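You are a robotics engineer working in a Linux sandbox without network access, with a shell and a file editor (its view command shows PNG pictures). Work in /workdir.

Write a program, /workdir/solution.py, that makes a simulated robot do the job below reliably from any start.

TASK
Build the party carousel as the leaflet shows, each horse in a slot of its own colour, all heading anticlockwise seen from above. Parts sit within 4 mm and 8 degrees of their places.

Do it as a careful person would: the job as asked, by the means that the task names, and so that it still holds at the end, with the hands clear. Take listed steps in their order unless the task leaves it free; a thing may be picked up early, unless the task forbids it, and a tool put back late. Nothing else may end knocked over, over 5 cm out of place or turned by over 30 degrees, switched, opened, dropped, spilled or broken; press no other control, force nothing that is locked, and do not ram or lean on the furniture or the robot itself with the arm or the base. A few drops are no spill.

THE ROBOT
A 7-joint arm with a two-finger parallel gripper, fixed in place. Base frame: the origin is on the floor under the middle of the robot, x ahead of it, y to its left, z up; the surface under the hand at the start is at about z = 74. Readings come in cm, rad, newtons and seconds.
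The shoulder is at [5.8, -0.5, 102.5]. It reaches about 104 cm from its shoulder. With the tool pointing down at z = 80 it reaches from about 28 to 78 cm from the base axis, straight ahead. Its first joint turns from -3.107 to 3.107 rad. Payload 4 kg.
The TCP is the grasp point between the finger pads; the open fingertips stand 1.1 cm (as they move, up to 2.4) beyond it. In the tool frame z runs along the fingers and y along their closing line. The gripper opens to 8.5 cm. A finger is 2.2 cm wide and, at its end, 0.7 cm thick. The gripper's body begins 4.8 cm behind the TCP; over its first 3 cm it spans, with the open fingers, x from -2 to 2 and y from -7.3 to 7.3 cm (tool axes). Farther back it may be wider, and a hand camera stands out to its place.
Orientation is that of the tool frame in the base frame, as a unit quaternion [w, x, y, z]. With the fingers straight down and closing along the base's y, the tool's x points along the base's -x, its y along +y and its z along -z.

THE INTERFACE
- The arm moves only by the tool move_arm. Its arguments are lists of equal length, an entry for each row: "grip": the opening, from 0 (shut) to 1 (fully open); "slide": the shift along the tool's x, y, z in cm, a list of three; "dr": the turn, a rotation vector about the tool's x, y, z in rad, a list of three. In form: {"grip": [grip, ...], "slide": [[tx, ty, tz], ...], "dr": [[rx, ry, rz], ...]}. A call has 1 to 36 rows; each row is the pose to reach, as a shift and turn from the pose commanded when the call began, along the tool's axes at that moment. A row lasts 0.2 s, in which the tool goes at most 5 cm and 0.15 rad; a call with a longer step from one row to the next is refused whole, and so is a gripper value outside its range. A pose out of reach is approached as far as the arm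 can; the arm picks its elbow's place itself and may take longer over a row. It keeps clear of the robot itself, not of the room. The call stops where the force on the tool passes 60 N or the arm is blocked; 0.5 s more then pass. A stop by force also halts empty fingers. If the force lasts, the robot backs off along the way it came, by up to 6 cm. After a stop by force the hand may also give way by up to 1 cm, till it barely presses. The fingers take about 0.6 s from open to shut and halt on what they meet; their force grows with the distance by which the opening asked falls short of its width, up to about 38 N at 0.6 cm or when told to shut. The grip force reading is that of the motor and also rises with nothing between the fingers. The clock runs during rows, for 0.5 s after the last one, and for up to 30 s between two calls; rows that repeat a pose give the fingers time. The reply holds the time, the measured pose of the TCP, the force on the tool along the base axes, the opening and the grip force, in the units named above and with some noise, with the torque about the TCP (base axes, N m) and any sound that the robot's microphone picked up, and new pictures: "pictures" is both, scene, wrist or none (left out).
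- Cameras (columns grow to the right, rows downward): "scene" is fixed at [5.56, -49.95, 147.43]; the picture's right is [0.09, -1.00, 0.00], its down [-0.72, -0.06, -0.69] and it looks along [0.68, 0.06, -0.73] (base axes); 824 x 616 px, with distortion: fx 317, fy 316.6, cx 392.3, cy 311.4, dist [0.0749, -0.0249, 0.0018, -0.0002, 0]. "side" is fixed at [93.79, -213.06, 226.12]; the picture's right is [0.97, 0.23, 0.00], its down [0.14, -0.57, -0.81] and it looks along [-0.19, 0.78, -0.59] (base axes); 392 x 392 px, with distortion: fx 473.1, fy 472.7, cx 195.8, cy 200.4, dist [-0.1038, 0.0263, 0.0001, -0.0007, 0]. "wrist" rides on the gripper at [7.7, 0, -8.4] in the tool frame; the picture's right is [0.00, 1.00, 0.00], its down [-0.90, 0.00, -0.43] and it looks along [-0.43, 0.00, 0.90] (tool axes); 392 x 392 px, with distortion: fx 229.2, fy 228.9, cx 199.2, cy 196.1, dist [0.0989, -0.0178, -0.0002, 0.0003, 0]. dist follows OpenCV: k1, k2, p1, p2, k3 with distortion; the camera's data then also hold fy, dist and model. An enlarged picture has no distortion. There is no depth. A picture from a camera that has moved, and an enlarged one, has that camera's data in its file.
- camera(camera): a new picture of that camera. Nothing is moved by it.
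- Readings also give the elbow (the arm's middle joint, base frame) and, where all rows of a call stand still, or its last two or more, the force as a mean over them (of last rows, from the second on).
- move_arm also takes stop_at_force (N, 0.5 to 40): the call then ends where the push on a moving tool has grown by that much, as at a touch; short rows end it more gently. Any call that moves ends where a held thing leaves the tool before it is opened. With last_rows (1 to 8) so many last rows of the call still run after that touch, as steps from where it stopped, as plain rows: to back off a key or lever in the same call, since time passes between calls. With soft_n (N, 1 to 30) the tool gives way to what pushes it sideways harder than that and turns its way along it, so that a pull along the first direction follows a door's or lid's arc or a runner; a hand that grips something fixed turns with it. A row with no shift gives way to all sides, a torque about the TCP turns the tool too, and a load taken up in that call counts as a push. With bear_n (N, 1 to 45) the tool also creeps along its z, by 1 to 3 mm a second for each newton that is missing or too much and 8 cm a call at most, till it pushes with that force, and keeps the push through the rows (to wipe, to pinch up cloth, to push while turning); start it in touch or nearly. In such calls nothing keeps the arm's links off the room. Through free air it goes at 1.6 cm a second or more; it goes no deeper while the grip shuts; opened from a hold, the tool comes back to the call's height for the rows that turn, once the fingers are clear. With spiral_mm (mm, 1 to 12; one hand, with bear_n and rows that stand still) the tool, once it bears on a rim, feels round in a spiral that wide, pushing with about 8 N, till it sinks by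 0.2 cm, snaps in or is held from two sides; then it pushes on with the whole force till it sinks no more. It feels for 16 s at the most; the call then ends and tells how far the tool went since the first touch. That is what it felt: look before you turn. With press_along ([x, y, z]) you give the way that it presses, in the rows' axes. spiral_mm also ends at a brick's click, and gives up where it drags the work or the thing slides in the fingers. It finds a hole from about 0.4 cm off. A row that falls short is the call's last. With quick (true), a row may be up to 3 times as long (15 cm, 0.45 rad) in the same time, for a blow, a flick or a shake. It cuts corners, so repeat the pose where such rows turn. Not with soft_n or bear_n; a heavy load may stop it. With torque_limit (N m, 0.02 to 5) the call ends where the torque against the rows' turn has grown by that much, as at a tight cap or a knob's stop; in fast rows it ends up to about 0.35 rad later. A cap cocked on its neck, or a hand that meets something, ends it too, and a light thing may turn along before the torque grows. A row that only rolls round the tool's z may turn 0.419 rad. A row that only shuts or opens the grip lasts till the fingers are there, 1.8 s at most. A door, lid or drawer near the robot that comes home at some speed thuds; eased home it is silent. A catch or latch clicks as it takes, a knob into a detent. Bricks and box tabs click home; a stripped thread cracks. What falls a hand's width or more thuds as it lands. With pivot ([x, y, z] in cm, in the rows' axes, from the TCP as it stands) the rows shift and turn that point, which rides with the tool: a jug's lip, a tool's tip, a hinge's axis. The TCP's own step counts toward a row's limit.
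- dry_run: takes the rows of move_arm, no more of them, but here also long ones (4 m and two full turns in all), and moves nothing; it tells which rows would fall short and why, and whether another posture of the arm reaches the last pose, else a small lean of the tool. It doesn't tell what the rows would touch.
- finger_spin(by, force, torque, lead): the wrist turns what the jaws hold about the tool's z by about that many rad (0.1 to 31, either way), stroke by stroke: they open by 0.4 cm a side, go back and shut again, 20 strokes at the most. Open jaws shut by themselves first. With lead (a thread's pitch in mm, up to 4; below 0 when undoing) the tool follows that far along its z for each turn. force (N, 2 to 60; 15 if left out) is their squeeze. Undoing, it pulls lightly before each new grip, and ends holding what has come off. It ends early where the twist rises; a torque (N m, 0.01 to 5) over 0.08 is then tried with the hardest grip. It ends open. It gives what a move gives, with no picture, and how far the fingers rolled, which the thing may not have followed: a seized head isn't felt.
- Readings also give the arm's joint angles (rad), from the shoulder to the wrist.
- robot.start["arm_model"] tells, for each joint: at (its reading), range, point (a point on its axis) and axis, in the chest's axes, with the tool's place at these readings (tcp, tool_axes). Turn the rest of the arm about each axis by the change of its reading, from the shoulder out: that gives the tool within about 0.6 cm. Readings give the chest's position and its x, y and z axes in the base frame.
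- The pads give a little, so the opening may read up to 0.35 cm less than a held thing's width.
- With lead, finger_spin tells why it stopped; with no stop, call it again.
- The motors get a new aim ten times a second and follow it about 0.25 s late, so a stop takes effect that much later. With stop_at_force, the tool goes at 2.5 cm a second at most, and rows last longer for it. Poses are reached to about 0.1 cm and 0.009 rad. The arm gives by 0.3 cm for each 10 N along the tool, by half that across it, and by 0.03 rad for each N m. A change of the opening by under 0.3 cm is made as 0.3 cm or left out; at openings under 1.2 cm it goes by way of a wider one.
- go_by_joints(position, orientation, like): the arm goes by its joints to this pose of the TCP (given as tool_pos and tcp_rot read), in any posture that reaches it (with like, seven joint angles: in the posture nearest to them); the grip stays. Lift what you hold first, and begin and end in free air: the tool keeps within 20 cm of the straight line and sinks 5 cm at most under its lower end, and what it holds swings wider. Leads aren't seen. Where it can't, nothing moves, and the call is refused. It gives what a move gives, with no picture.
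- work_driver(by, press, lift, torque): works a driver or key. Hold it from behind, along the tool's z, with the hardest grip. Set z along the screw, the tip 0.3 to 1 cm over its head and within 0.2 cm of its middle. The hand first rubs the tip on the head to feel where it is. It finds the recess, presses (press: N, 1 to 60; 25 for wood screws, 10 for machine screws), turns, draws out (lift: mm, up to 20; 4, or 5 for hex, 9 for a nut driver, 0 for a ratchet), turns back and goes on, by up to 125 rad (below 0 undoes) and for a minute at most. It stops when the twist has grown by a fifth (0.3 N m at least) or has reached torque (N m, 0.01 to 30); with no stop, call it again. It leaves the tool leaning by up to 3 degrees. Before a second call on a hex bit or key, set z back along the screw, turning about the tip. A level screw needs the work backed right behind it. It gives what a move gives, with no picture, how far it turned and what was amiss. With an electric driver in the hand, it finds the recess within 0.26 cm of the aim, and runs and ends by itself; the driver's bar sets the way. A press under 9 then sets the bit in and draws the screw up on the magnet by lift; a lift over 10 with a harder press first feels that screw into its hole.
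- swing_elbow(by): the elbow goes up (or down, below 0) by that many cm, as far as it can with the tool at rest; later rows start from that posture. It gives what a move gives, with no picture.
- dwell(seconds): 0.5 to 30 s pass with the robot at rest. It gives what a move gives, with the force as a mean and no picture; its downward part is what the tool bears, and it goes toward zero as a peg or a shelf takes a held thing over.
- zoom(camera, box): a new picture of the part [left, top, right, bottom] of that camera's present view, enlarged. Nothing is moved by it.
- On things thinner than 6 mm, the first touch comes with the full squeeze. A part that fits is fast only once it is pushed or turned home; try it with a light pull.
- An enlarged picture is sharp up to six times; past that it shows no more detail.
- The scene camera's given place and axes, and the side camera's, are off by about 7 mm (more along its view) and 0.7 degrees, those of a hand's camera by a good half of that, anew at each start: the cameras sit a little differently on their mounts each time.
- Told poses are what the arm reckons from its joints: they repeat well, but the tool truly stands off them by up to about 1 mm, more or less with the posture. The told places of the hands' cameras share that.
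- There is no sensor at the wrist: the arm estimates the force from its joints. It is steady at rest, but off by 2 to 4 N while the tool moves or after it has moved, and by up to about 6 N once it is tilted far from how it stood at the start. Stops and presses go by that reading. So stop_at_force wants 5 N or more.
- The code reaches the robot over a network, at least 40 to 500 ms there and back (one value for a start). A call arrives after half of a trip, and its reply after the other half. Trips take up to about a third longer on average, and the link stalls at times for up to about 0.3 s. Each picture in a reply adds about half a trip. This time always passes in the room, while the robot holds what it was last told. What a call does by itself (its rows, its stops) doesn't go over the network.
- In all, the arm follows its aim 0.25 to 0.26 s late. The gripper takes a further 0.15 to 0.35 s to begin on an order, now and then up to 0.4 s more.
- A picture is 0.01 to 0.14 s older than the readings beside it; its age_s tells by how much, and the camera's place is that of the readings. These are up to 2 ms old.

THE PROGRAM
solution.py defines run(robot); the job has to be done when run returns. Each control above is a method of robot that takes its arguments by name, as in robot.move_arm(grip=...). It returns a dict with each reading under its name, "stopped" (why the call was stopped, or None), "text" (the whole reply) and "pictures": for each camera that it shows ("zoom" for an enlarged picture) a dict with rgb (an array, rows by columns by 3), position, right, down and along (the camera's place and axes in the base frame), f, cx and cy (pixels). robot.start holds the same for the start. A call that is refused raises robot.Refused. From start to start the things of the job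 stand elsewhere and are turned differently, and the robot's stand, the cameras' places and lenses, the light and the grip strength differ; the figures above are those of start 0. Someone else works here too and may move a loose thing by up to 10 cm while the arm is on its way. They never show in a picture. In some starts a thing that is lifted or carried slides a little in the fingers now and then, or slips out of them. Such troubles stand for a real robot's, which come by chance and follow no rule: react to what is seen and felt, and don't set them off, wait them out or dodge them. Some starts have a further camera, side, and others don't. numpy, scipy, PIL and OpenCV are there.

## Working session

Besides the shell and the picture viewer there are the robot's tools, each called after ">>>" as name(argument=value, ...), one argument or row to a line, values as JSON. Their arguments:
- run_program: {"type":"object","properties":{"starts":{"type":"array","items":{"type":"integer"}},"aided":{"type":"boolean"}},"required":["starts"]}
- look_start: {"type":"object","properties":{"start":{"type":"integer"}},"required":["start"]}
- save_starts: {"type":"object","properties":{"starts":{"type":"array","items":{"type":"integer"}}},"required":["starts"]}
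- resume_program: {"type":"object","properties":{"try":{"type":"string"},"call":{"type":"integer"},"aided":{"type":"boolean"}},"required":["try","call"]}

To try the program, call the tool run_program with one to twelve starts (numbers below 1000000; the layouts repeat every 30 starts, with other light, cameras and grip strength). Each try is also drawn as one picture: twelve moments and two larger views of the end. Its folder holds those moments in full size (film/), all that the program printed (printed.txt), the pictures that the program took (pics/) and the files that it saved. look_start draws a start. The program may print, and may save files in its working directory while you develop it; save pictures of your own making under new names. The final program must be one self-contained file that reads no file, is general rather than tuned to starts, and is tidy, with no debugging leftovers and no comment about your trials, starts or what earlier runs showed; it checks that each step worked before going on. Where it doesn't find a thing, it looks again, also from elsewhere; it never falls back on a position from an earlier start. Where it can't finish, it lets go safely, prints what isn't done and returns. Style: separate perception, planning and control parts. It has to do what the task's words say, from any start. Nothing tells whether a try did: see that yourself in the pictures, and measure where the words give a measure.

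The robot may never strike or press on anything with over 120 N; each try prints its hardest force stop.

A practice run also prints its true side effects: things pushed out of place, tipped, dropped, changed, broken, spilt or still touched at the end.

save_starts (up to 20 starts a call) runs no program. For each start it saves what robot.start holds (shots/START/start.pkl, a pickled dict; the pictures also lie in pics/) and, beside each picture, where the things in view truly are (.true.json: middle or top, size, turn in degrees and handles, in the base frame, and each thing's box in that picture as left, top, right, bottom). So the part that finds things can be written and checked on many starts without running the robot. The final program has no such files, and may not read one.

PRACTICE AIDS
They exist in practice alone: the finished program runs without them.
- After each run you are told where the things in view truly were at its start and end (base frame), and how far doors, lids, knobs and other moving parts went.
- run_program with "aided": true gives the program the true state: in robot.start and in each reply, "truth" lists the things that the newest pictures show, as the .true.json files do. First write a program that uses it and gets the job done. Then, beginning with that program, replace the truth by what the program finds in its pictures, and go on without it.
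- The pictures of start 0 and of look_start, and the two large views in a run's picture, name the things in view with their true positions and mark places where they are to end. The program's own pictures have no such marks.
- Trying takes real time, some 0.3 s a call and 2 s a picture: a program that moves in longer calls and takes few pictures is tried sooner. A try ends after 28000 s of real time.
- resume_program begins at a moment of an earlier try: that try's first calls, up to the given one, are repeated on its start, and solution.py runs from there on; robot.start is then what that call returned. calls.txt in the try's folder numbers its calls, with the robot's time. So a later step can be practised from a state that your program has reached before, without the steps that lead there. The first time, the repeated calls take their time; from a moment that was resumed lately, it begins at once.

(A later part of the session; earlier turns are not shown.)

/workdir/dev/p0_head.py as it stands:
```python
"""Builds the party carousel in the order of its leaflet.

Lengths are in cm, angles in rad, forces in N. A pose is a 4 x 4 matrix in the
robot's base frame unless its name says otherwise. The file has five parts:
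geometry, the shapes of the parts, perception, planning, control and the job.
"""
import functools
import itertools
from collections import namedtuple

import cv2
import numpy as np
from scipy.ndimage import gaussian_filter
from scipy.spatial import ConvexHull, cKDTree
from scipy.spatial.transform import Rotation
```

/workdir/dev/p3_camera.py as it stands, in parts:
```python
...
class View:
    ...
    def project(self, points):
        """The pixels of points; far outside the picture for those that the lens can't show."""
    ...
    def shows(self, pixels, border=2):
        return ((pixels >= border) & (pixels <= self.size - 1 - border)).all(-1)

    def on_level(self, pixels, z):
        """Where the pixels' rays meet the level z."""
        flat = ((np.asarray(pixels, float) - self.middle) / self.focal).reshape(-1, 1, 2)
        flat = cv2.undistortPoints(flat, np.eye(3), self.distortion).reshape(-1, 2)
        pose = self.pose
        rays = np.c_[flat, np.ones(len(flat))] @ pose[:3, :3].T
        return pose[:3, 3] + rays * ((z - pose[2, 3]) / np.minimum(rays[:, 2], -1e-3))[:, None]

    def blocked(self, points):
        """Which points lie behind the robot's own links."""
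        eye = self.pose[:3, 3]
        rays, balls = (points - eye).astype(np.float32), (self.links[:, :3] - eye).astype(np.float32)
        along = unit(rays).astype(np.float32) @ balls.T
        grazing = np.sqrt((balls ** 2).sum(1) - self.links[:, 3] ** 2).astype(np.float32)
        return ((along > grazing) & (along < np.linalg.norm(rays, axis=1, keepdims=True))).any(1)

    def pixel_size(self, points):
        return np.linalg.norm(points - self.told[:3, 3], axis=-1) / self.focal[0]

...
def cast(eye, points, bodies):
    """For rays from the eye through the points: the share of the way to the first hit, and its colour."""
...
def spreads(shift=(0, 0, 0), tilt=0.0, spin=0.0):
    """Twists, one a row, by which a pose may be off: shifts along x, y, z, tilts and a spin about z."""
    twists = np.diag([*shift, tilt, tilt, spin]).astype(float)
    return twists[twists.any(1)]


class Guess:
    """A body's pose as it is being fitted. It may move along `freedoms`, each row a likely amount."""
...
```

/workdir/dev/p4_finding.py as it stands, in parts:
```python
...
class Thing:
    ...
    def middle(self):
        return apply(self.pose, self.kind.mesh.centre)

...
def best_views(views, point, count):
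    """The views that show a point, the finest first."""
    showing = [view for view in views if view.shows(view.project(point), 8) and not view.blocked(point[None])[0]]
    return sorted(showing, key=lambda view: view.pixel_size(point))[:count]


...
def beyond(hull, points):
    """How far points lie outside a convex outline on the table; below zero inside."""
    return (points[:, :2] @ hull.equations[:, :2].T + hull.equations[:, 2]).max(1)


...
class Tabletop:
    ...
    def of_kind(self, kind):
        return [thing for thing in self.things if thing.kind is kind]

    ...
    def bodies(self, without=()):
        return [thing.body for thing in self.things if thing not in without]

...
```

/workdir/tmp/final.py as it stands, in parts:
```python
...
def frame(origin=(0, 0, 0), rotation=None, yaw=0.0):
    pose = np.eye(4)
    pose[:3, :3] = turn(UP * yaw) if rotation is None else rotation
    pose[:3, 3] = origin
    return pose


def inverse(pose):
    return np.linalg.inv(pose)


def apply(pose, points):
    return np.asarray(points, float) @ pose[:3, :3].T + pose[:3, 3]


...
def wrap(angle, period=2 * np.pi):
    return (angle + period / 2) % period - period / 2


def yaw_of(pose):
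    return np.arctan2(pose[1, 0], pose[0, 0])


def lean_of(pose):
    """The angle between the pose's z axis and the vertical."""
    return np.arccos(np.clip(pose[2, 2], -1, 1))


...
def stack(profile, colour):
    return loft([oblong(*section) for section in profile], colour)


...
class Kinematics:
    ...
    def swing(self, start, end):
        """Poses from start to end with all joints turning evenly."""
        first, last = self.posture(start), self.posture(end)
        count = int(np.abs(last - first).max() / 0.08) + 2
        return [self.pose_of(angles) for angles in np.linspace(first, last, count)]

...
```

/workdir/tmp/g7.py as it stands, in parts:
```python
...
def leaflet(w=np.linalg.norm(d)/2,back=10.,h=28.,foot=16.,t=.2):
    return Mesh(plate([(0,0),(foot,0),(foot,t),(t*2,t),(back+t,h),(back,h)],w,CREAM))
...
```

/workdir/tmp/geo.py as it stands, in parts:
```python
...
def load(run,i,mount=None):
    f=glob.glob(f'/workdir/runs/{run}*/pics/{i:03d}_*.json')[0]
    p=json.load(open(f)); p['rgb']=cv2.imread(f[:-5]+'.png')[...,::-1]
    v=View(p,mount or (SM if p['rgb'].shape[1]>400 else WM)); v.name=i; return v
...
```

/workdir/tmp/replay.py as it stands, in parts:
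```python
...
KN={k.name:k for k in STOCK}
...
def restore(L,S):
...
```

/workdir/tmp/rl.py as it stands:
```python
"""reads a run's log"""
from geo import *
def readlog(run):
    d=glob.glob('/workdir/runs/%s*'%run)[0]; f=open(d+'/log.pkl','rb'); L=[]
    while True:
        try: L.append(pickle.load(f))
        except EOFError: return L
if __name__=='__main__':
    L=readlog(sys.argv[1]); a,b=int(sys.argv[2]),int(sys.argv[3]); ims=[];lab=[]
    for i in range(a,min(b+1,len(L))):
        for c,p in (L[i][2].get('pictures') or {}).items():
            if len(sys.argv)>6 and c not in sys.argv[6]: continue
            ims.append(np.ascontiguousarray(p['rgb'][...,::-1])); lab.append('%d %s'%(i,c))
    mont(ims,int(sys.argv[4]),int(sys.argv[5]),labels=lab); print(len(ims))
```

View /workdir/tmp/a.png

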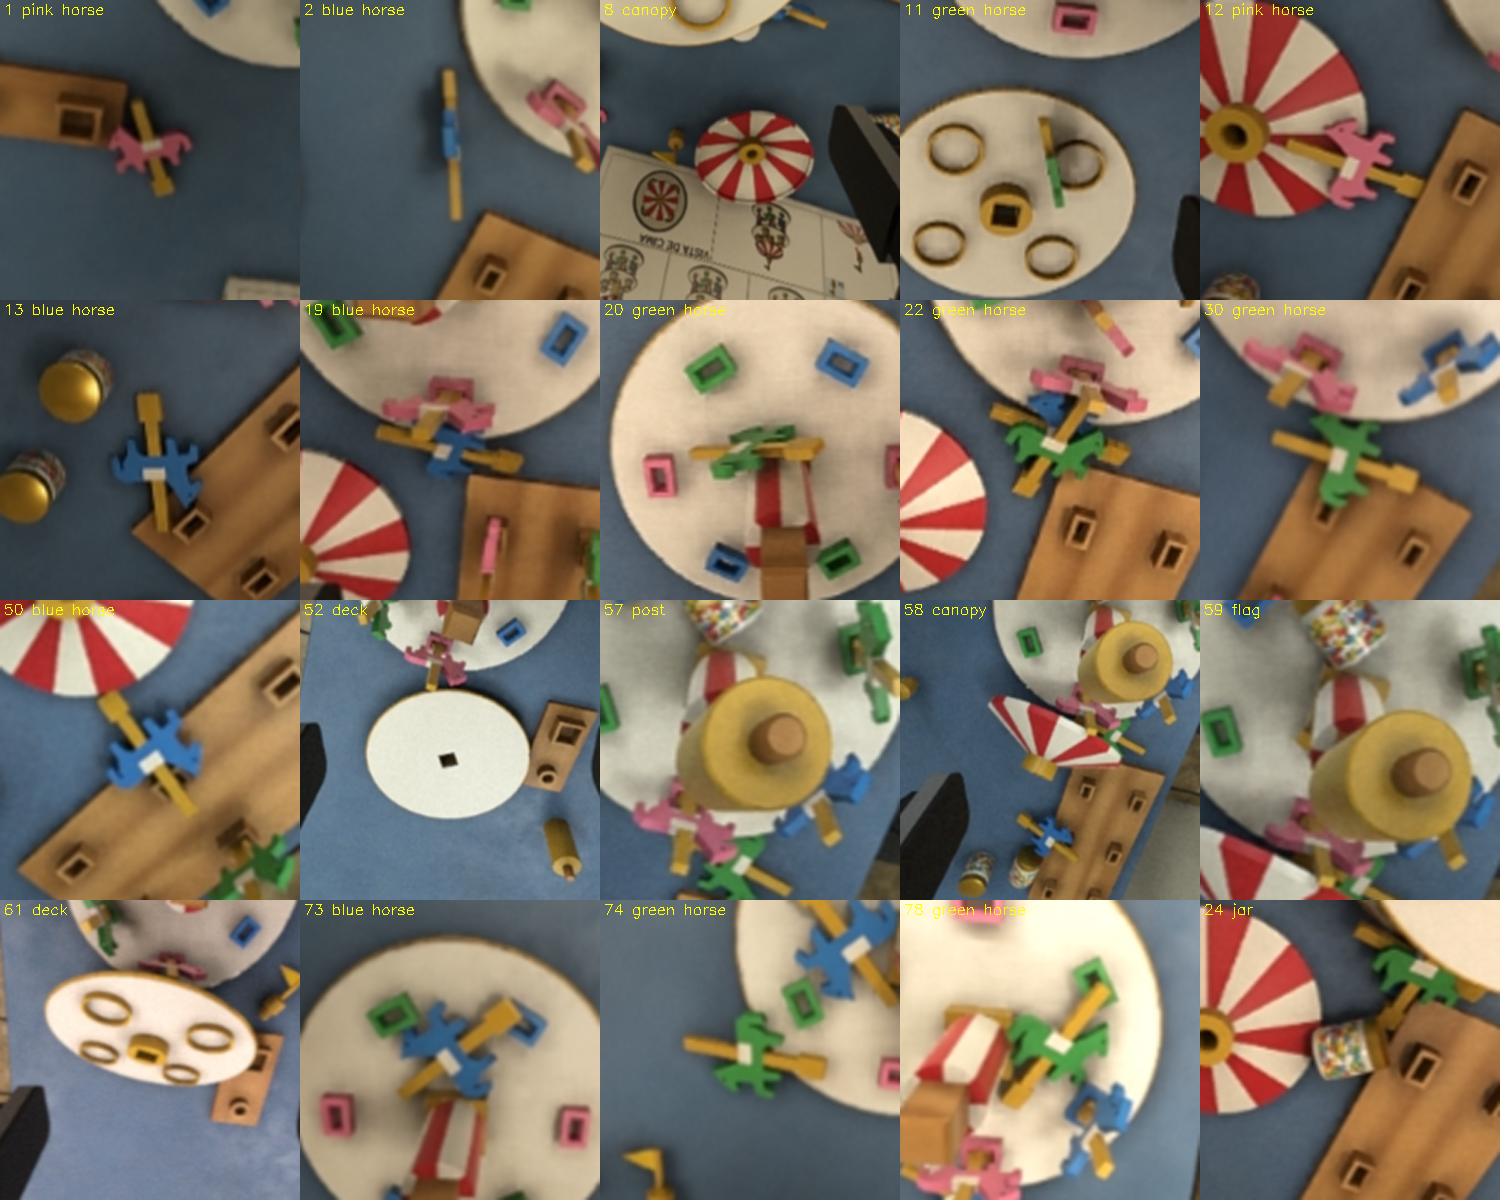

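```bash
cd /workdir && grep -n "on_level\|\.doubt\|covariance" dev/*.py | cut -c1-140; cat tmp/lib.py; cat > dev/p4b_strays.py <<'E'


# =============================================================================
# Perception: parts that have fallen and may rest anywhere, in any attitude
# =============================================================================

def foreseen(view, tabletop):
    """For each pixel: how far off lies what it ought to show, and the colour of that, ANY where it is unknown."""
    step, eye = view.size[0] // 196, view.pose[:3, 3]
    pixels = np.stack(np.meshgrid(*(np.arange(step / 2 - 0.5, size, step) for size in view.size)), -1)
    depths, colours = [], []
    for ground in np.array_split(view.on_level(pixels, TABLE_TOP), 12):
        share, colour = cast(eye, ground, tabletop.bodies())
        colour[(colour == ANY) & (beyond(tabletop.edge, ground) < -0.5)] = TABLE
        printed = cast(eye, ground, [leaflet.body for leaflet in tabletop.of_kind(LEAFLET)])[1] != ANY
        colours.append(np.where(printed | view.blocked(ground), ANY, colour))
        depths.append(np.minimum(share, 1) * np.linalg.norm(ground - eye, axis=1))
    return [cv2.resize(np.concatenate(values).reshape(pixels.shape[:2]).astype(np.float32), view.size.tolist(),
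                       interpolation=cv2.INTER_NEAREST) for values in (depths, colours)]


def surprises(view, expected, sought):
    """For each pixel and sought colour: how much it shows that colour unforeseen, and whether it could tell."""
    reach = 2 * int(0.25 / view.pixel_size(view.on_level(view.middle, TABLE_TOP)[0]) + 1) + 1
    near = np.stack([cv2.dilate((expected == colour).astype(np.uint8), np.ones((reach, reach)))
                     for colour in range(ANY + 1)], -1)
    explained = view.colours * near
    novel = 1 - explained.max(-1)
    groups = [(RED, CREAM) if colour in (RED, CREAM) else (colour,) for colour in sought]
    shown = np.stack([view.colours[..., group].max(-1) * novel for group in groups], -1)
    masked = np.stack([explained[..., (*group, ANY)].max(-1) for group in groups], -1)
    return shown, np.maximum(1 - masked, shown)


class Traces:
    """How strongly some views show each of a kind's colours, unforeseen, in the cells of the space round a point."""

    STEP, REACH, HEIGHT = 0.5, 27, 28

    def __init__(self, views, kind, tabletop, middle):
        self.kind, sought = kind, np.unique(kind.mesh.colours)
        self.shape = (np.array([2 * self.REACH, 2 * self.REACH, self.HEIGHT]) / self.STEP).astype(int)
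        self.corner = np.array([middle[0] - self.REACH, middle[1] - self.REACH, TABLE_TOP - self.STEP])
        self.cells = self.corner + (np.indices(self.shape).reshape(3, -1).T + 0.5) * self.STEP
        total, count = np.zeros((2, len(self.cells), len(sought)), np.float32)
        for view in views:
            depth, expected = foreseen(view, tabletop)
            shown, telling = surprises(view, expected, sought)
            pixels = view.project(self.cells)
            index = view.index(pixels)
            seen = view.shows(pixels) & (np.linalg.norm(self.cells - view.pose[:3, 3], axis=1) < depth[index] + 0.2)
            total, count = total + shown[index] * seen[:, None], count + telling[index] * seen[:, None]
        strength = (total / np.maximum(count + 0.5, 2.5)).reshape(*self.shape, -1)
        self.strength = np.pad(strength[1:-1, 1:-1, 1:-1], [(1, 1)] * 3 + [(0, 0)])
        self.anchor = UP * kind.core[0]
        mesh, chance = kind.mesh, np.random.default_rng(0)
        areas = np.linalg.norm(np.cross(*(mesh.triangles[:, 1:] - mesh.triangles[:, :1]).swapaxes(0, 1)), axis=1)
        faces = chance.choice(len(areas), 160, p=areas / areas.sum())
        self.points = np.einsum("fk,fkd->fd", chance.dirichlet([1, 1, 1], 160), mesh.triangles[faces]) - self.anchor
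        self.channels = np.searchsorted(sought, mesh.colours[faces])

    def score(self, places, rotations, count=160):
        """How well the kind suits the traces with its core at the places and in the rotations, broadcast together."""
        points = places[..., None, :] + self.points[:count] @ np.swapaxes(rotations, -1, -2)
        x, y, z = np.moveaxis(np.clip(((points - self.corner) / self.STEP).astype(int), 0, self.shape - 1), -1, 0)
        return self.strength[x, y, z, self.channels[:count]].mean(-1)

    def hot_spots(self, count):
        """The cells round the likeliest places of the kind's core."""
        heat = gaussian_filter(self.strength.max(-1) ** 2, self.kind.mesh.radius / 4 / self.STEP).ravel()
        for _ in range(count):
            distances = np.linalg.norm(self.cells - self.cells[heat.argmax()], axis=1)
            near = np.flatnonzero(distances < 0.5 * self.kind.mesh.radius + 1.5)
            yield self.cells[near[np.argsort(-heat[near])[:600:5]]]
            heat[distances < self.kind.mesh.radius] = 0

    def leads(self, count):
        """The poses that suit the traces best and differ from each other."""
        chance = np.random.default_rng(0)
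        attitudes = Rotation.from_quat(chance.normal(size=(2500 if self.kind.turns == 1 else 500, 4))).as_matrix()
        starts = []
        for cells in self.hot_spots(3):
            scores = np.array([self.score(cell, attitudes, 50) for cell in cells])
            starts += [(cells[scores[:, k].argmax()], attitudes[k]) for k in np.argsort(-scores.max(0))[:24]]
        places, rotations = map(np.array, zip(*starts))
        rows = np.arange(len(places))
        for scale in np.geomspace(1, 0.2, 14):
            steps = chance.normal(size=(40, 6)) * scale * (np.arange(40) > 0)[:, None]
            places = places[:, None] + 0.4 * steps[:, :3]
            rotations = Rotation.from_rotvec(0.14 * steps[:, 3:]).as_matrix() @ rotations[:, None]
            scores = self.score(places, rotations)
            places, rotations = places[rows, scores.argmax(1)], rotations[rows, scores.argmax(1)]
        poses = []
        for k in np.argsort(-scores.max(1)):
            pose = frame(places[k] - rotations[k] @ self.anchor, rotations[k])
            if scores[k].max() > 0.15 and not any(alike(self.kind, pose, other, 0.8, 0.3) for other in poses):
                poses.append(pose)
        return poses[:count]


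def alike(kind, first, second, distance, angle):
    """Whether a thing looks the same at two poses, to within a distance at its core and an angle."""
    between = inverse(first) @ second
    spin = wrap(yaw_of(between), 2 * np.pi / kind.turns) if kind.turns else 0.0
    core = UP * kind.core[0]
    return np.linalg.norm(apply(between, core) - core) < distance and np.hypot(lean_of(between), spin) < angle


def free_fit(views, kind, pose, others, shift, swing, mounts=()):
    """Fits a thing that may be off a pose every way, by about that shift and that swing."""
    axes = pose[:3, :3].T if kind.turns else pose[:3, :2].T
    guess = Guess(kind.mesh, pose, [*spreads([shift] * 3), *np.c_[0 * axes, swing * axes]])
    fit(views, [guess], others, np.geomspace(1.5 * shift, 0.05, 5), mounts)
    return guess
E
sed -i 's/^from scipy.spatial import ConvexHull, cKDTree/from scipy.ndimage import gaussian_filter\nfrom scipy.spatial import ConvexHull, cKDTree/' dev/p0_head.py
cat > tmp/s1.py <<'E'
from replay import *
import time
np.set_printoptions(precision=2,suppress=True,linewidth=200)
def sample(k):
    S=pickle.load(open('/workdir/tmp/drops/%03d.pkl'%k,'rb'))
    B=restore([('start',{},S['start'])],dict(S,n=0)); V=[]
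    for n,P,r in S['pics']:
        B.arm.reading=r
        for c,p in P.items(): V.append(B.cameras.view('wrist' if c=='wrist' else 'scene',p)); V[-1].name=c
    return S,B,V
if __name__=='__main__':
  for k in eval(sys.argv[1]):
    S,B,V=sample(k); t=S['truth']; kind=KN[S['kind']]; W=B.tabletop
    if not t or t['centre'][2]<70: continue
    V=[v for v in V if v.name!='scene' or V[-1].name!='zoom']
    t0=time.time(); T=Traces(V,kind,W,S['from_'][:3,3]); t1=time.time(); leads=T.leads(6); t2=time.time()
    G=[free_fit(best_views(V,apply(p,kind.mesh.centre),5),kind,p,W.bodies(),0.4,0.15) for p in leads]; t3=time.time()
    def e(p): return '%.1f/%d'%(np.linalg.norm(apply(p,kind.mesh.centre)-t['centre']),abs(lean_of(p)*57.3-t.get('tilt',0)))
    b=max(G,key=lambda g:g.agreement) if G else None
    ok=b and np.linalg.norm(apply(b.pose,kind.mesh.centre)-t['centre'])<0.45 and abs(lean_of(b.pose)*57.3-t.get('tilt',0))<7
    print(k,S['kind'],'OK ' if ok else 'BAD',b and '%.2f n%d %s'%(b.agreement,b.count,e(b.pose)),'|',' '.join('%s(%.2f)>%s:%.2f'%(e(p),T.score(apply(p,T.anchor),p[:3,:3]),e(g.pose),g.agreement) for p,g in zip(leads[:4],G)),'| %.0f %.0f %.0f'%(t1-t0,t2-t1,t3-t2),flush=True)
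E
cd tmp && (OMP_NUM_THREADS=1 timeout 550 python3 s1.py "range(0,84,2)" > o1.txt 2>&1 & OMP_NUM_THREADS=1 timeout 550 python3 s1.py "range(1,84,2)" > o2.txt 2>&1; wait); sort -n o1.txt o2.txt | cut -c1-175
```

```text
dev/p3_camera.py:107:    def on_level(self, pixels, z):
dev/p3_camera.py:248:        self.covariance = np.eye(len(self.amounts))
dev/p3_camera.py:272:        return np.sqrt(np.diag(moves.T @ self.covariance @ moves))
dev/p3_camera.py:306:            covariance = np.linalg.inv(normal)
dev/p3_camera.py:308:                values += (covariance @ pull)[bounds[k]:bounds[k + 1]] * scale
dev/p3_camera.py:310:        guess.covariance = covariance[bounds[k]:bounds[k + 1], bounds[k]:bounds[k + 1]]
import glob as _g
for _f in sorted(_g.glob('/workdir/dev/p*.py')): exec(compile(open(_f).read(),_f,'exec'))
0 blue horse OK  0.56 n666 0.2/0 | 0.1/3(0.34)>0.2/0:0.56 0.9/176(0.31)>0.7/175:0.19 0.6/177(0.30)>0.5/176:0.22 0.2/175(0.29)>0.2/176:0.17 | 1 1 1
1 pink horse OK  0.80 n665 0.2/0 | 0.2/3(0.61)>0.2/0:0.80 0.7/7(0.54)>0.2/0:0.78 0.7/2(0.54)>0.2/1:0.40 0.7/12(0.53)>0.4/15:0.21 | 1 1 1
2 blue horse OK  0.73 n748 0.2/0 | 0.6/5(0.39)>0.2/0:0.73 0.7/62(0.38)>0.3/63:0.31 23.3/32(0.38)>23.5/35:0.18 23.5/34(0.38)>23.4/35:0.20 | 1 1 1
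3 green horse OK  0.77 n589 0.2/0 | 16.4/89(0.40)>16.5/89:0.22 16.4/85(0.40)>16.3/88:0.20 0.1/1(0.39)>0.2/0:0.77 16.4/85(0.38)>16.7/84:0.25 | 1 1 1
8 canopy BAD 0.08 n901 2.9/85 | 3.1/73(0.54)>2.9/79:0.08 3.1/70(0.53)>3.2/67:0.07 4.0/84(0.53)>4.1/85:0.05 3.3/61(0.53)>3.4/60:0.03 | 1 0 1
9 flag BAD 0.21 n159 8.8/61 | 9.0/68(0.88)>9.1/66:0.12 8.7/59(0.88)>8.8/61:0.21 8.0/59(0.88)>8.3/51:0.14 8.6/60(0.88)>8.7/58:0.17 | 1 1 1
10 pink horse OK  0.63 n607 0.1/0 | 0.4/177(0.29)>0.3/174:0.33 1.2/178(0.28)>1.0/176:0.34 0.4/1(0.28)>0.2/0:0.41 0.6/4(0.28)>0.1/0:0.63 | 1 1 1
11 green horse OK  0.66 n540 0.1/0 | 0.4/1(0.42)>0.1/0:0.66 0.6/31(0.40)>0.3/36:0.33 0.8/37(0.39)>0.5/36:0.40 0.4/6(0.37)>0.1/0:0.40 | 1 1 1
12 pink horse OK  0.74 n952 0.2/0 | 0.8/11(0.62)>0.3/1:0.72 0.3/1(0.61)>0.2/0:0.74 0.6/0(0.59)>0.3/0:0.73 0.9/11(0.57)>0.4/0:0.57 | 1 1 1
13 blue horse OK  0.74 n1037 0.1/1 | 0.1/0(0.65)>0.1/1:0.74 0.7/9(0.62)>0.2/2:0.72 0.7/6(0.61)>0.1/1:0.73 0.5/0(0.56)>0.3/3:0.43 | 1 1 1
14 green horse BAD 0.64 n821 0.1/12 | 0.8/33(0.44)>0.1/12:0.64 1.0/39(0.43)>0.7/34:0.23 3.2/61(0.42)>2.4/65:0.25 3.5/59(0.41)>3.3/55:0.14 | 1 1 1
15 jar BAD 0.65 n514 0.5/1 | 0.5/6(0.82)>0.5/1:0.65 1.2/6(0.76)>0.6/0:0.63 0.4/172(0.76)>0.4/173:0.32 1.2/146(0.75)>1.0/151:0.22 | 1 0 1
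16 jar OK  0.68 n477 0.2/1 | 0.4/15(0.69)>0.2/0:0.65 0.2/1(0.68)>0.2/1:0.68 5.9/0(0.67)>5.9/1:0.06 4.4/1(0.67)>4.1/3:0.08 | 1 0 1
17 jar OK  0.69 n206 0.2/2 | 29.7/2(0.68)>29.5/1:0.46 29.6/62(0.68)>29.7/58:0.23 29.2/66(0.68)>29.3/59:0.27 0.1/0(0.67)>0.2/2:0.69 | 1 0 1
18 flag OK  0.88 n425 0.2/1 | 0.3/11(0.77)>0.2/0:0.87 0.6/24(0.74)>0.7/7:0.60 0.4/14(0.74)>0.2/1:0.88 0.9/8(0.74)>0.7/0:0.71 | 1 1 1
19 blue horse OK  0.75 n783 0.1/0 | 0.1/0(0.62)>0.1/0:0.74 0.4/7(0.57)>0.1/0:0.75 0.4/6(0.55)>0.1/0:0.71 0.6/20(0.55)>0.3/21:0.21 | 1 1 1
20 green horse OK  0.71 n580 0.1/0 | 0.3/5(0.39)>0.1/0:0.70 0.2/68(0.37)>0.2/66:0.47 0.9/16(0.37)>0.1/0:0.71 0.4/73(0.37)>0.2/78:0.45 | 1 1 1
21 pink horse BAD 0.27 n703 9.3/75 | 9.3/73(0.32)>9.2/75:0.26 9.1/72(0.32)>9.2/75:0.24 9.3/72(0.31)>9.3/75:0.27 9.1/77(0.31)>9.2/76:0.17 | 1 1 1
22 green horse OK  0.63 n1010 0.1/0 | 0.3/2(0.70)>0.1/0:0.63 0.4/7(0.66)>0.1/0:0.63 0.1/0(0.65)>0.1/0:0.63 0.4/0(0.61)>0.1/1:0.34 | 1 1 1
23 jar OK  0.68 n538 0.3/0 | 0.4/14(0.73)>0.3/0:0.68 0.3/7(0.70)>0.3/0:0.68 0.7/82(0.70)>0.4/80:0.19 0.8/69(0.67)>0.5/66:0.24 | 1 0 1
24 jar OK  0.68 n515 0.1/0 | 0.3/1(0.74)>0.1/0:0.67 0.4/13(0.74)>0.2/10:0.42 0.4/19(0.72)>0.1/0:0.68 6.1/8(0.70)>6.1/11:0.10 | 1 0 1
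25 jar BAD 0.53 n584 0.6/14 | 0.5/4(0.76)>0.6/14:0.53 0.2/178(0.72)>0.0/179:0.44 0.3/161(0.70)>0.1/176:0.37 23.5/73(0.68)>23.6/72:0.15 | 1 0 1
26 flag OK  0.72 n294 0.1/0 | 0.1/7(0.75)>0.1/0:0.70 0.1/2(0.73)>0.1/0:0.72 1.3/18(0.72)>1.2/13:0.45 1.2/14(0.72)>1.2/1:0.58 | 1 1 1
27 column OK  0.83 n963 0.2/0 | 0.4/0(0.62)>0.2/0:0.82 1.6/7(0.61)>0.2/0:0.82 0.1/0(0.60)>0.2/0:0.82 1.1/9(0.59)>0.2/0:0.83 | 1 1 1
28 pink horse BAD 0.10 n329 23.4/98 | 23.5/101(0.22)>23.4/98:0.10 22.9/100(0.21)>22.9/98:0.10 21.9/86(0.21)>22.0/86:0.04 24.4/70(0.20)>24.4/71:0.03 | 1 1 0
29 blue horse BAD 0.07 n460 22.7/64 | 22.7/66(0.18)>22.7/64:0.07 22.7/66(0.18)>22.8/66:0.06 23.0/63(0.18)>22.9/64:0.03 22.5/70(0.17)>22.5/73:0.03 | 1 1 1
30 green horse OK  0.74 n963 0.2/0 | 0.4/8(0.66)>0.2/0:0.74 0.9/12(0.60)>0.2/1:0.70 0.5/1(0.58)>0.2/0:0.45 0.7/4(0.55)>0.4/13:0.19 | 1 1 1
31 pink horse OK  0.79 n1077 0.3/1 | 0.2/4(0.68)>0.3/1:0.79 0.6/3(0.66)>0.3/1:0.79 0.5/9(0.64)>0.3/2:0.77 1.0/13(0.63)>0.4/0:0.71 | 1 1 1
32 blue horse OK  0.80 n1037 0.2/1 | 0.1/1(0.62)>0.2/0:0.74 0.1/1(0.61)>0.2/1:0.80 0.9/11(0.58)>0.2/1:0.73 0.9/9(0.58)>0.2/3:0.79 | 1 1 1
33 green horse OK  0.73 n977 0.2/0 | 0.3/9(0.71)>0.2/0:0.73 0.4/11(0.68)>0.2/0:0.70 0.4/0(0.65)>0.1/0:0.66 1.1/13(0.61)>0.6/10:0.34 | 1 1 1
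34 deck BAD 0.70 n530 1.4/179 | 0.1/172(0.67)>1.4/179:0.56 0.9/5(0.66)>0.2/0:0.32 0.4/175(0.63)>1.4/179:0.66 1.2/174(0.62)>1.4/179:0.70 | 1 1 1
35 jar OK  0.47 n503 0.3/5 | 0.6/19(0.80)>0.6/22:0.29 5.3/12(0.79)>5.1/11:0.18 0.4/8(0.79)>0.3/5:0.47 5.1/37(0.78)>5.2/49:0.17 | 1 0 1
36 jar OK  0.64 n578 0.2/0 | 0.2/9(0.78)>0.2/0:0.64 15.9/75(0.77)>16.0/76:0.63 9.7/82(0.76)>9.9/77:0.11 10.4/78(0.76)>10.6/74:0.12 | 1 0 1
37 jar BAD 0.68 n564 23.0/87 | 38.0/12(0.80)>38.0/20:0.46 38.2/7(0.80)>38.1/11:0.30 22.9/83(0.78)>23.0/87:0.68 32.2/7(0.78)>32.6/15:0.13 | 1 0 1
38 jar BAD 0.73 n336 0.2/179 | 0.3/1(0.79)>0.3/0:0.72 0.4/175(0.77)>0.2/179:0.73 1.1/0(0.77)>0.3/0:0.71 0.5/157(0.74)>0.3/170:0.64 | 1 0 0
39 post BAD 0.83 n254 0.5/0 | 0.9/36(0.70)>0.6/42:0.35 2.2/34(0.69)>2.4/38:0.12 0.5/4(0.68)>0.5/0:0.83 0.9/39(0.67)>0.9/41:0.11 | 1 0 0
40 canopy OK  0.85 n1246 0.2/0 | 0.1/0(0.72)>0.2/0:0.85 2.1/87(0.69)>1.8/85:0.12 2.6/78(0.69)>2.6/80:0.10 1.7/90(0.68)>1.6/88:0.09 | 1 0 1
41 flag BAD 0.33 n96 15.4/52 | 15.2/55(0.81)>15.4/52:0.33 15.9/64(0.80)>16.0/65:0.11 15.2/44(0.80)>15.4/43:0.29 15.6/50(0.80)>15.8/49:0.26 | 1 1 0
42 blue horse OK  0.59 n616 0.1/0 | 0.2/5(0.35)>0.1/0:0.58 0.4/174(0.34)>0.5/175:0.29 1.2/176(0.34)>0.6/175:0.28 0.7/177(0.33)>0.6/175:0.27 | 1 1 1
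43 pink horse OK  0.86 n952 0.1/0 | 0.5/6(0.68)>0.1/0:0.86 0.4/0(0.67)>0.1/0:0.85 0.6/2(0.65)>0.2/0:0.78 0.8/8(0.58)>0.3/1:0.55 | 1 1 1
44 jar OK  0.63 n571 0.2/0 | 0.6/0(0.77)>0.2/0:0.63 0.7/178(0.73)>0.0/179:0.33 1.2/18(0.71)>0.9/10:0.42 0.5/39(0.66)>1.0/36:0.20 | 1 0 0
46 canopy OK  0.91 n1288 0.1/0 | 1.6/10(0.64)>0.1/0:0.91 0.6/142(0.64)>0.4/143:0.13 2.7/118(0.64)>2.7/116:0.04 1.2/135(0.64)>1.0/135:0.05 | 1 0 1
47 flag BAD 0.20 n311 5.8/86 | 5.8/84(0.84)>5.8/86:0.20 5.9/75(0.83)>5.9/80:0.16 5.5/71(0.82)>5.6/72:0.16 6.6/61(0.82)>6.4/64:0.15 | 1 1 1
48 pink horse OK  0.61 n609 0.1/0 | 0.8/175(0.31)>0.5/176:0.25 0.3/6(0.30)>0.1/0:0.61 0.2/178(0.28)>0.1/176:0.23 0.2/3(0.28)>0.1/0:0.34 | 1 1 1
49 green horse OK  0.70 n628 0.1/0 | 0.5/3(0.38)>0.1/0:0.70 0.9/169(0.37)>0.5/172:0.35 0.8/175(0.37)>0.8/177:0.31 0.1/1(0.34)>0.1/0:0.42 | 1 1 1
50 blue horse OK  0.74 n1089 0.1/1 | 0.3/3(0.67)>0.1/1:0.74 0.1/0(0.65)>0.1/1:0.74 0.2/14(0.64)>0.1/1:0.72 0.9/37(0.61)>0.1/2:0.72 | 1 1 1
51 green horse BAD 0.82 n465 17.2/89 | 0.3/0(0.65)>0.0/0:0.81 0.7/12(0.64)>0.1/0:0.79 0.7/7(0.56)>0.5/11:0.22 0.6/3(0.51)>0.0/0:0.52 | 1 1 1
52 deck BAD 0.04 n985 4.2/160 | 4.8/150(0.64)>4.8/151:0.01 3.2/26(0.63)>3.1/22:0.01 4.3/158(0.63)>4.2/160:0.04 4.0/28(0.63)>4.1/27:0.03 | 1 1 1
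53 jar OK  0.72 n399 0.2/0 | 22.6/0(0.70)>22.7/1:0.15 22.6/2(0.68)>22.8/5:0.19 0.1/0(0.68)>0.2/0:0.72 22.5/8(0.67)>22.5/10:0.17 | 1 0 1
54 jar BAD 0.71 n507 6.3/89 | 0.4/1(0.77)>0.1/2:0.62 0.2/172(0.74)>0.3/171:0.45 1.2/6(0.74)>0.2/2:0.60 0.2/167(0.72)>0.3/179:0.31 | 1 0 1
55 jar BAD 0.70 n393 7.1/1 | 7.2/8(0.79)>7.1/1:0.70 0.6/6(0.79)>0.4/9:0.50 0.5/169(0.77)>0.4/169:0.45 7.2/171(0.76)>7.1/176:0.69 | 1 0 1
56 jar BAD 0.11 n485 9.7/35 | 10.2/26(0.73)>10.3/35:0.10 10.2/21(0.73)>10.3/30:0.09 10.5/20(0.73)>10.4/37:0.10 9.7/31(0.72)>9.7/35:0.11 | 1 0 1
57 post OK  0.77 n825 0.1/0 | 0.3/8(0.65)>0.1/0:0.77 1.2/127(0.64)>1.4/122:0.69 0.8/15(0.63)>0.1/2:0.61 1.5/142(0.62)>1.6/133:0.26 | 1 0 1
58 canopy BAD 0.03 n908 27.7/78 | 29.1/83(0.79)>29.2/81:0.01 28.8/83(0.79)>29.0/81:0.03 28.5/82(0.78)>28.8/82:0.02 28.6/74(0.78)>28.6/70:0.01 | 1 0 1
59 flag BAD 0.16 n457 15.7/74 | 16.2/85(0.79)>16.2/82:0.11 16.0/67(0.79)>16.1/70:0.06 15.9/64(0.79)>16.0/62:0.08 15.6/67(0.79)>15.7/74:0.16 | 1 1 1
60 green horse OK  0.59 n624 0.1/0 | 0.1/1(0.34)>0.1/0:0.59 0.4/2(0.33)>0.1/0:0.35 8.4/82(0.33)>8.4/86:0.30 0.9/175(0.33)>0.6/175:0.18 | 1 1 1
61 deck OK  0.74 n1235 0.1/0 | 0.6/2(0.63)>0.1/0:0.74 0.9/7(0.60)>0.7/4:0.26 1.2/107(0.58)>1.4/109:0.73 0.9/4(0.58)>0.4/3:0.15 | 1 1 1
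63 jar BAD 0.30 n441 26.9/61 | 27.4/36(0.88)>27.5/32:0.25 26.6/56(0.87)>26.5/58:0.08 26.2/66(0.87)>26.2/70:0.14 26.4/72(0.87)>26.9/61:0.28 | 1 0 1
64 jar BAD 0.56 n589 0.4/8 | 0.4/11(0.80)>0.4/8:0.56 26.5/101(0.80)>26.5/103:0.14 26.0/115(0.79)>26.1/110:0.14 26.9/49(0.79)>26.8/45:0.16 | 1 0 0
65 jar OK  0.67 n544 0.2/0 | 0.3/6(0.80)>0.2/0:0.67 0.4/166(0.78)>0.1/176:0.32 26.7/1(0.76)>26.9/0:0.55 25.0/3(0.74)>24.8/1:0.55 | 1 0 1
67 canopy BAD 0.39 n1379 2.3/169 | 2.4/121(0.63)>2.3/124:0.07 1.3/133(0.63)>1.1/132:0.04 4.0/102(0.62)>4.0/102:0.10 3.8/111(0.62)>4.0/111:0.08 | 1 0 1
68 flag BAD 0.29 n65 22.2/48 | 22.2/52(0.83)>22.2/48:0.29 15.8/55(0.83)>15.8/58:0.22 22.6/56(0.83)>22.6/54:0.14 22.5/58(0.83)>22.3/54:0.26 | 1 1 0
69 pink horse OK  0.94 n930 0.1/0 | 0.3/0(0.68)>0.1/0:0.94 0.3/3(0.56)>0.1/0:0.59 0.6/5(0.53)>0.1/0:0.58 0.7/7(0.53)>0.6/10:0.19 | 1 1 1
70 blue horse OK  0.83 n1015 0.0/0 | 0.5/4(0.60)>0.0/0:0.83 0.8/6(0.57)>0.0/0:0.81 0.8/5(0.52)>0.1/1:0.52 0.8/4(0.49)>0.0/1:0.52 | 1 1 1
71 green horse BAD 0.42 n999 12.6/88 | 12.2/92(0.36)>12.5/89:0.20 12.2/86(0.36)>12.5/89:0.26 12.1/88(0.36)>12.5/90:0.26 12.3/89(0.36)>12.4/91:0.23 | 1 1 1
72 pink horse BAD 0.90 n949 16.8/88 | 16.6/89(0.68)>16.8/88:0.90 16.7/89(0.57)>16.8/89:0.56 16.5/85(0.56)>16.7/88:0.82 16.3/78(0.53)>16.4/77:0.14 | 1 1 1
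73 blue horse OK  0.71 n961 0.1/0 | 19.6/13(0.66)>19.9/9:0.70 0.1/2(0.62)>0.1/0:0.71 19.5/14(0.58)>19.8/9:0.44 18.9/13(0.57)>19.8/9:0.66 | 1 1 1
74 green horse OK  0.81 n924 0.1/0 | 0.3/2(0.70)>0.1/0:0.81 0.2/0(0.64)>0.1/0:0.79 0.3/0(0.62)>0.1/0:0.51 0.4/27(0.60)>0.4/25:0.23 | 1 1 1
75 jar OK  0.71 n573 0.1/0 | 0.6/5(0.78)>0.7/1:0.51 0.5/17(0.75)>0.1/0:0.71 0.9/164(0.74)>0.5/165:0.30 0.6/152(0.72)>0.6/152:0.29 | 1 0 1
76 jar OK  0.68 n532 0.2/0 | 0.2/2(0.80)>0.2/0:0.68 26.8/2(0.77)>26.7/0:0.60 27.4/35(0.76)>27.1/17:0.40 0.6/20(0.74)>0.2/6:0.52 | 1 0 1
77 flag BAD 0.31 n203 26.7/34 | 27.6/55(0.84)>27.4/56:0.31 26.8/35(0.83)>26.7/34:0.31 27.4/56(0.83)>27.4/55:0.25 27.5/59(0.83)>27.3/61:0.23 | 1 1 1
78 green horse OK  0.74 n934 0.1/0 | 0.1/13(0.62)>0.1/0:0.74 0.4/5(0.60)>0.1/0:0.73 0.2/9(0.58)>0.1/0:0.74 0.1/6(0.57)>0.1/2:0.53 | 1 1 1
79 jar OK  0.77 n477 0.2/1 | 0.2/4(0.74)>0.2/1:0.77 0.8/71(0.70)>1.0/64:0.21 0.7/26(0.70)>0.2/8:0.50 0.7/5(0.69)>0.1/2:0.69 | 1 0 1
80 jar OK  0.60 n602 0.2/0 | 0.3/6(0.76)>0.2/0:0.60 0.2/172(0.73)>0.2/179:0.39 0.4/162(0.71)>0.4/168:0.39 19.7/92(0.70)>19.7/89:0.60 | 1 0 1
81 jar BAD 0.86 n351 15.3/88 | 15.4/86(0.76)>15.3/88:0.86 0.2/3(0.74)>0.2/0:0.74 8.4/0(0.73)>8.3/0:0.70 15.8/1(0.71)>15.8/2:0.32 | 1 0 0
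82 canopy BAD 0.04 n1077 2.9/13 | 2.9/14(0.54)>2.9/13:0.04 2.8/24(0.53)>2.7/24:0.02 3.4/40(0.52)>3.3/38:0.02 3.2/33(0.51)>3.2/32:0.03 | 1 0 2
83 flag OK  0.92 n404 0.2/0 | 1.5/1(0.73)>1.5/3:0.74 0.8/22(0.72)>0.7/0:0.80 1.1/1(0.71)>1.2/0:0.76 1.6/7(0.69)>1.8/0:0.70 | 1 1 1
```

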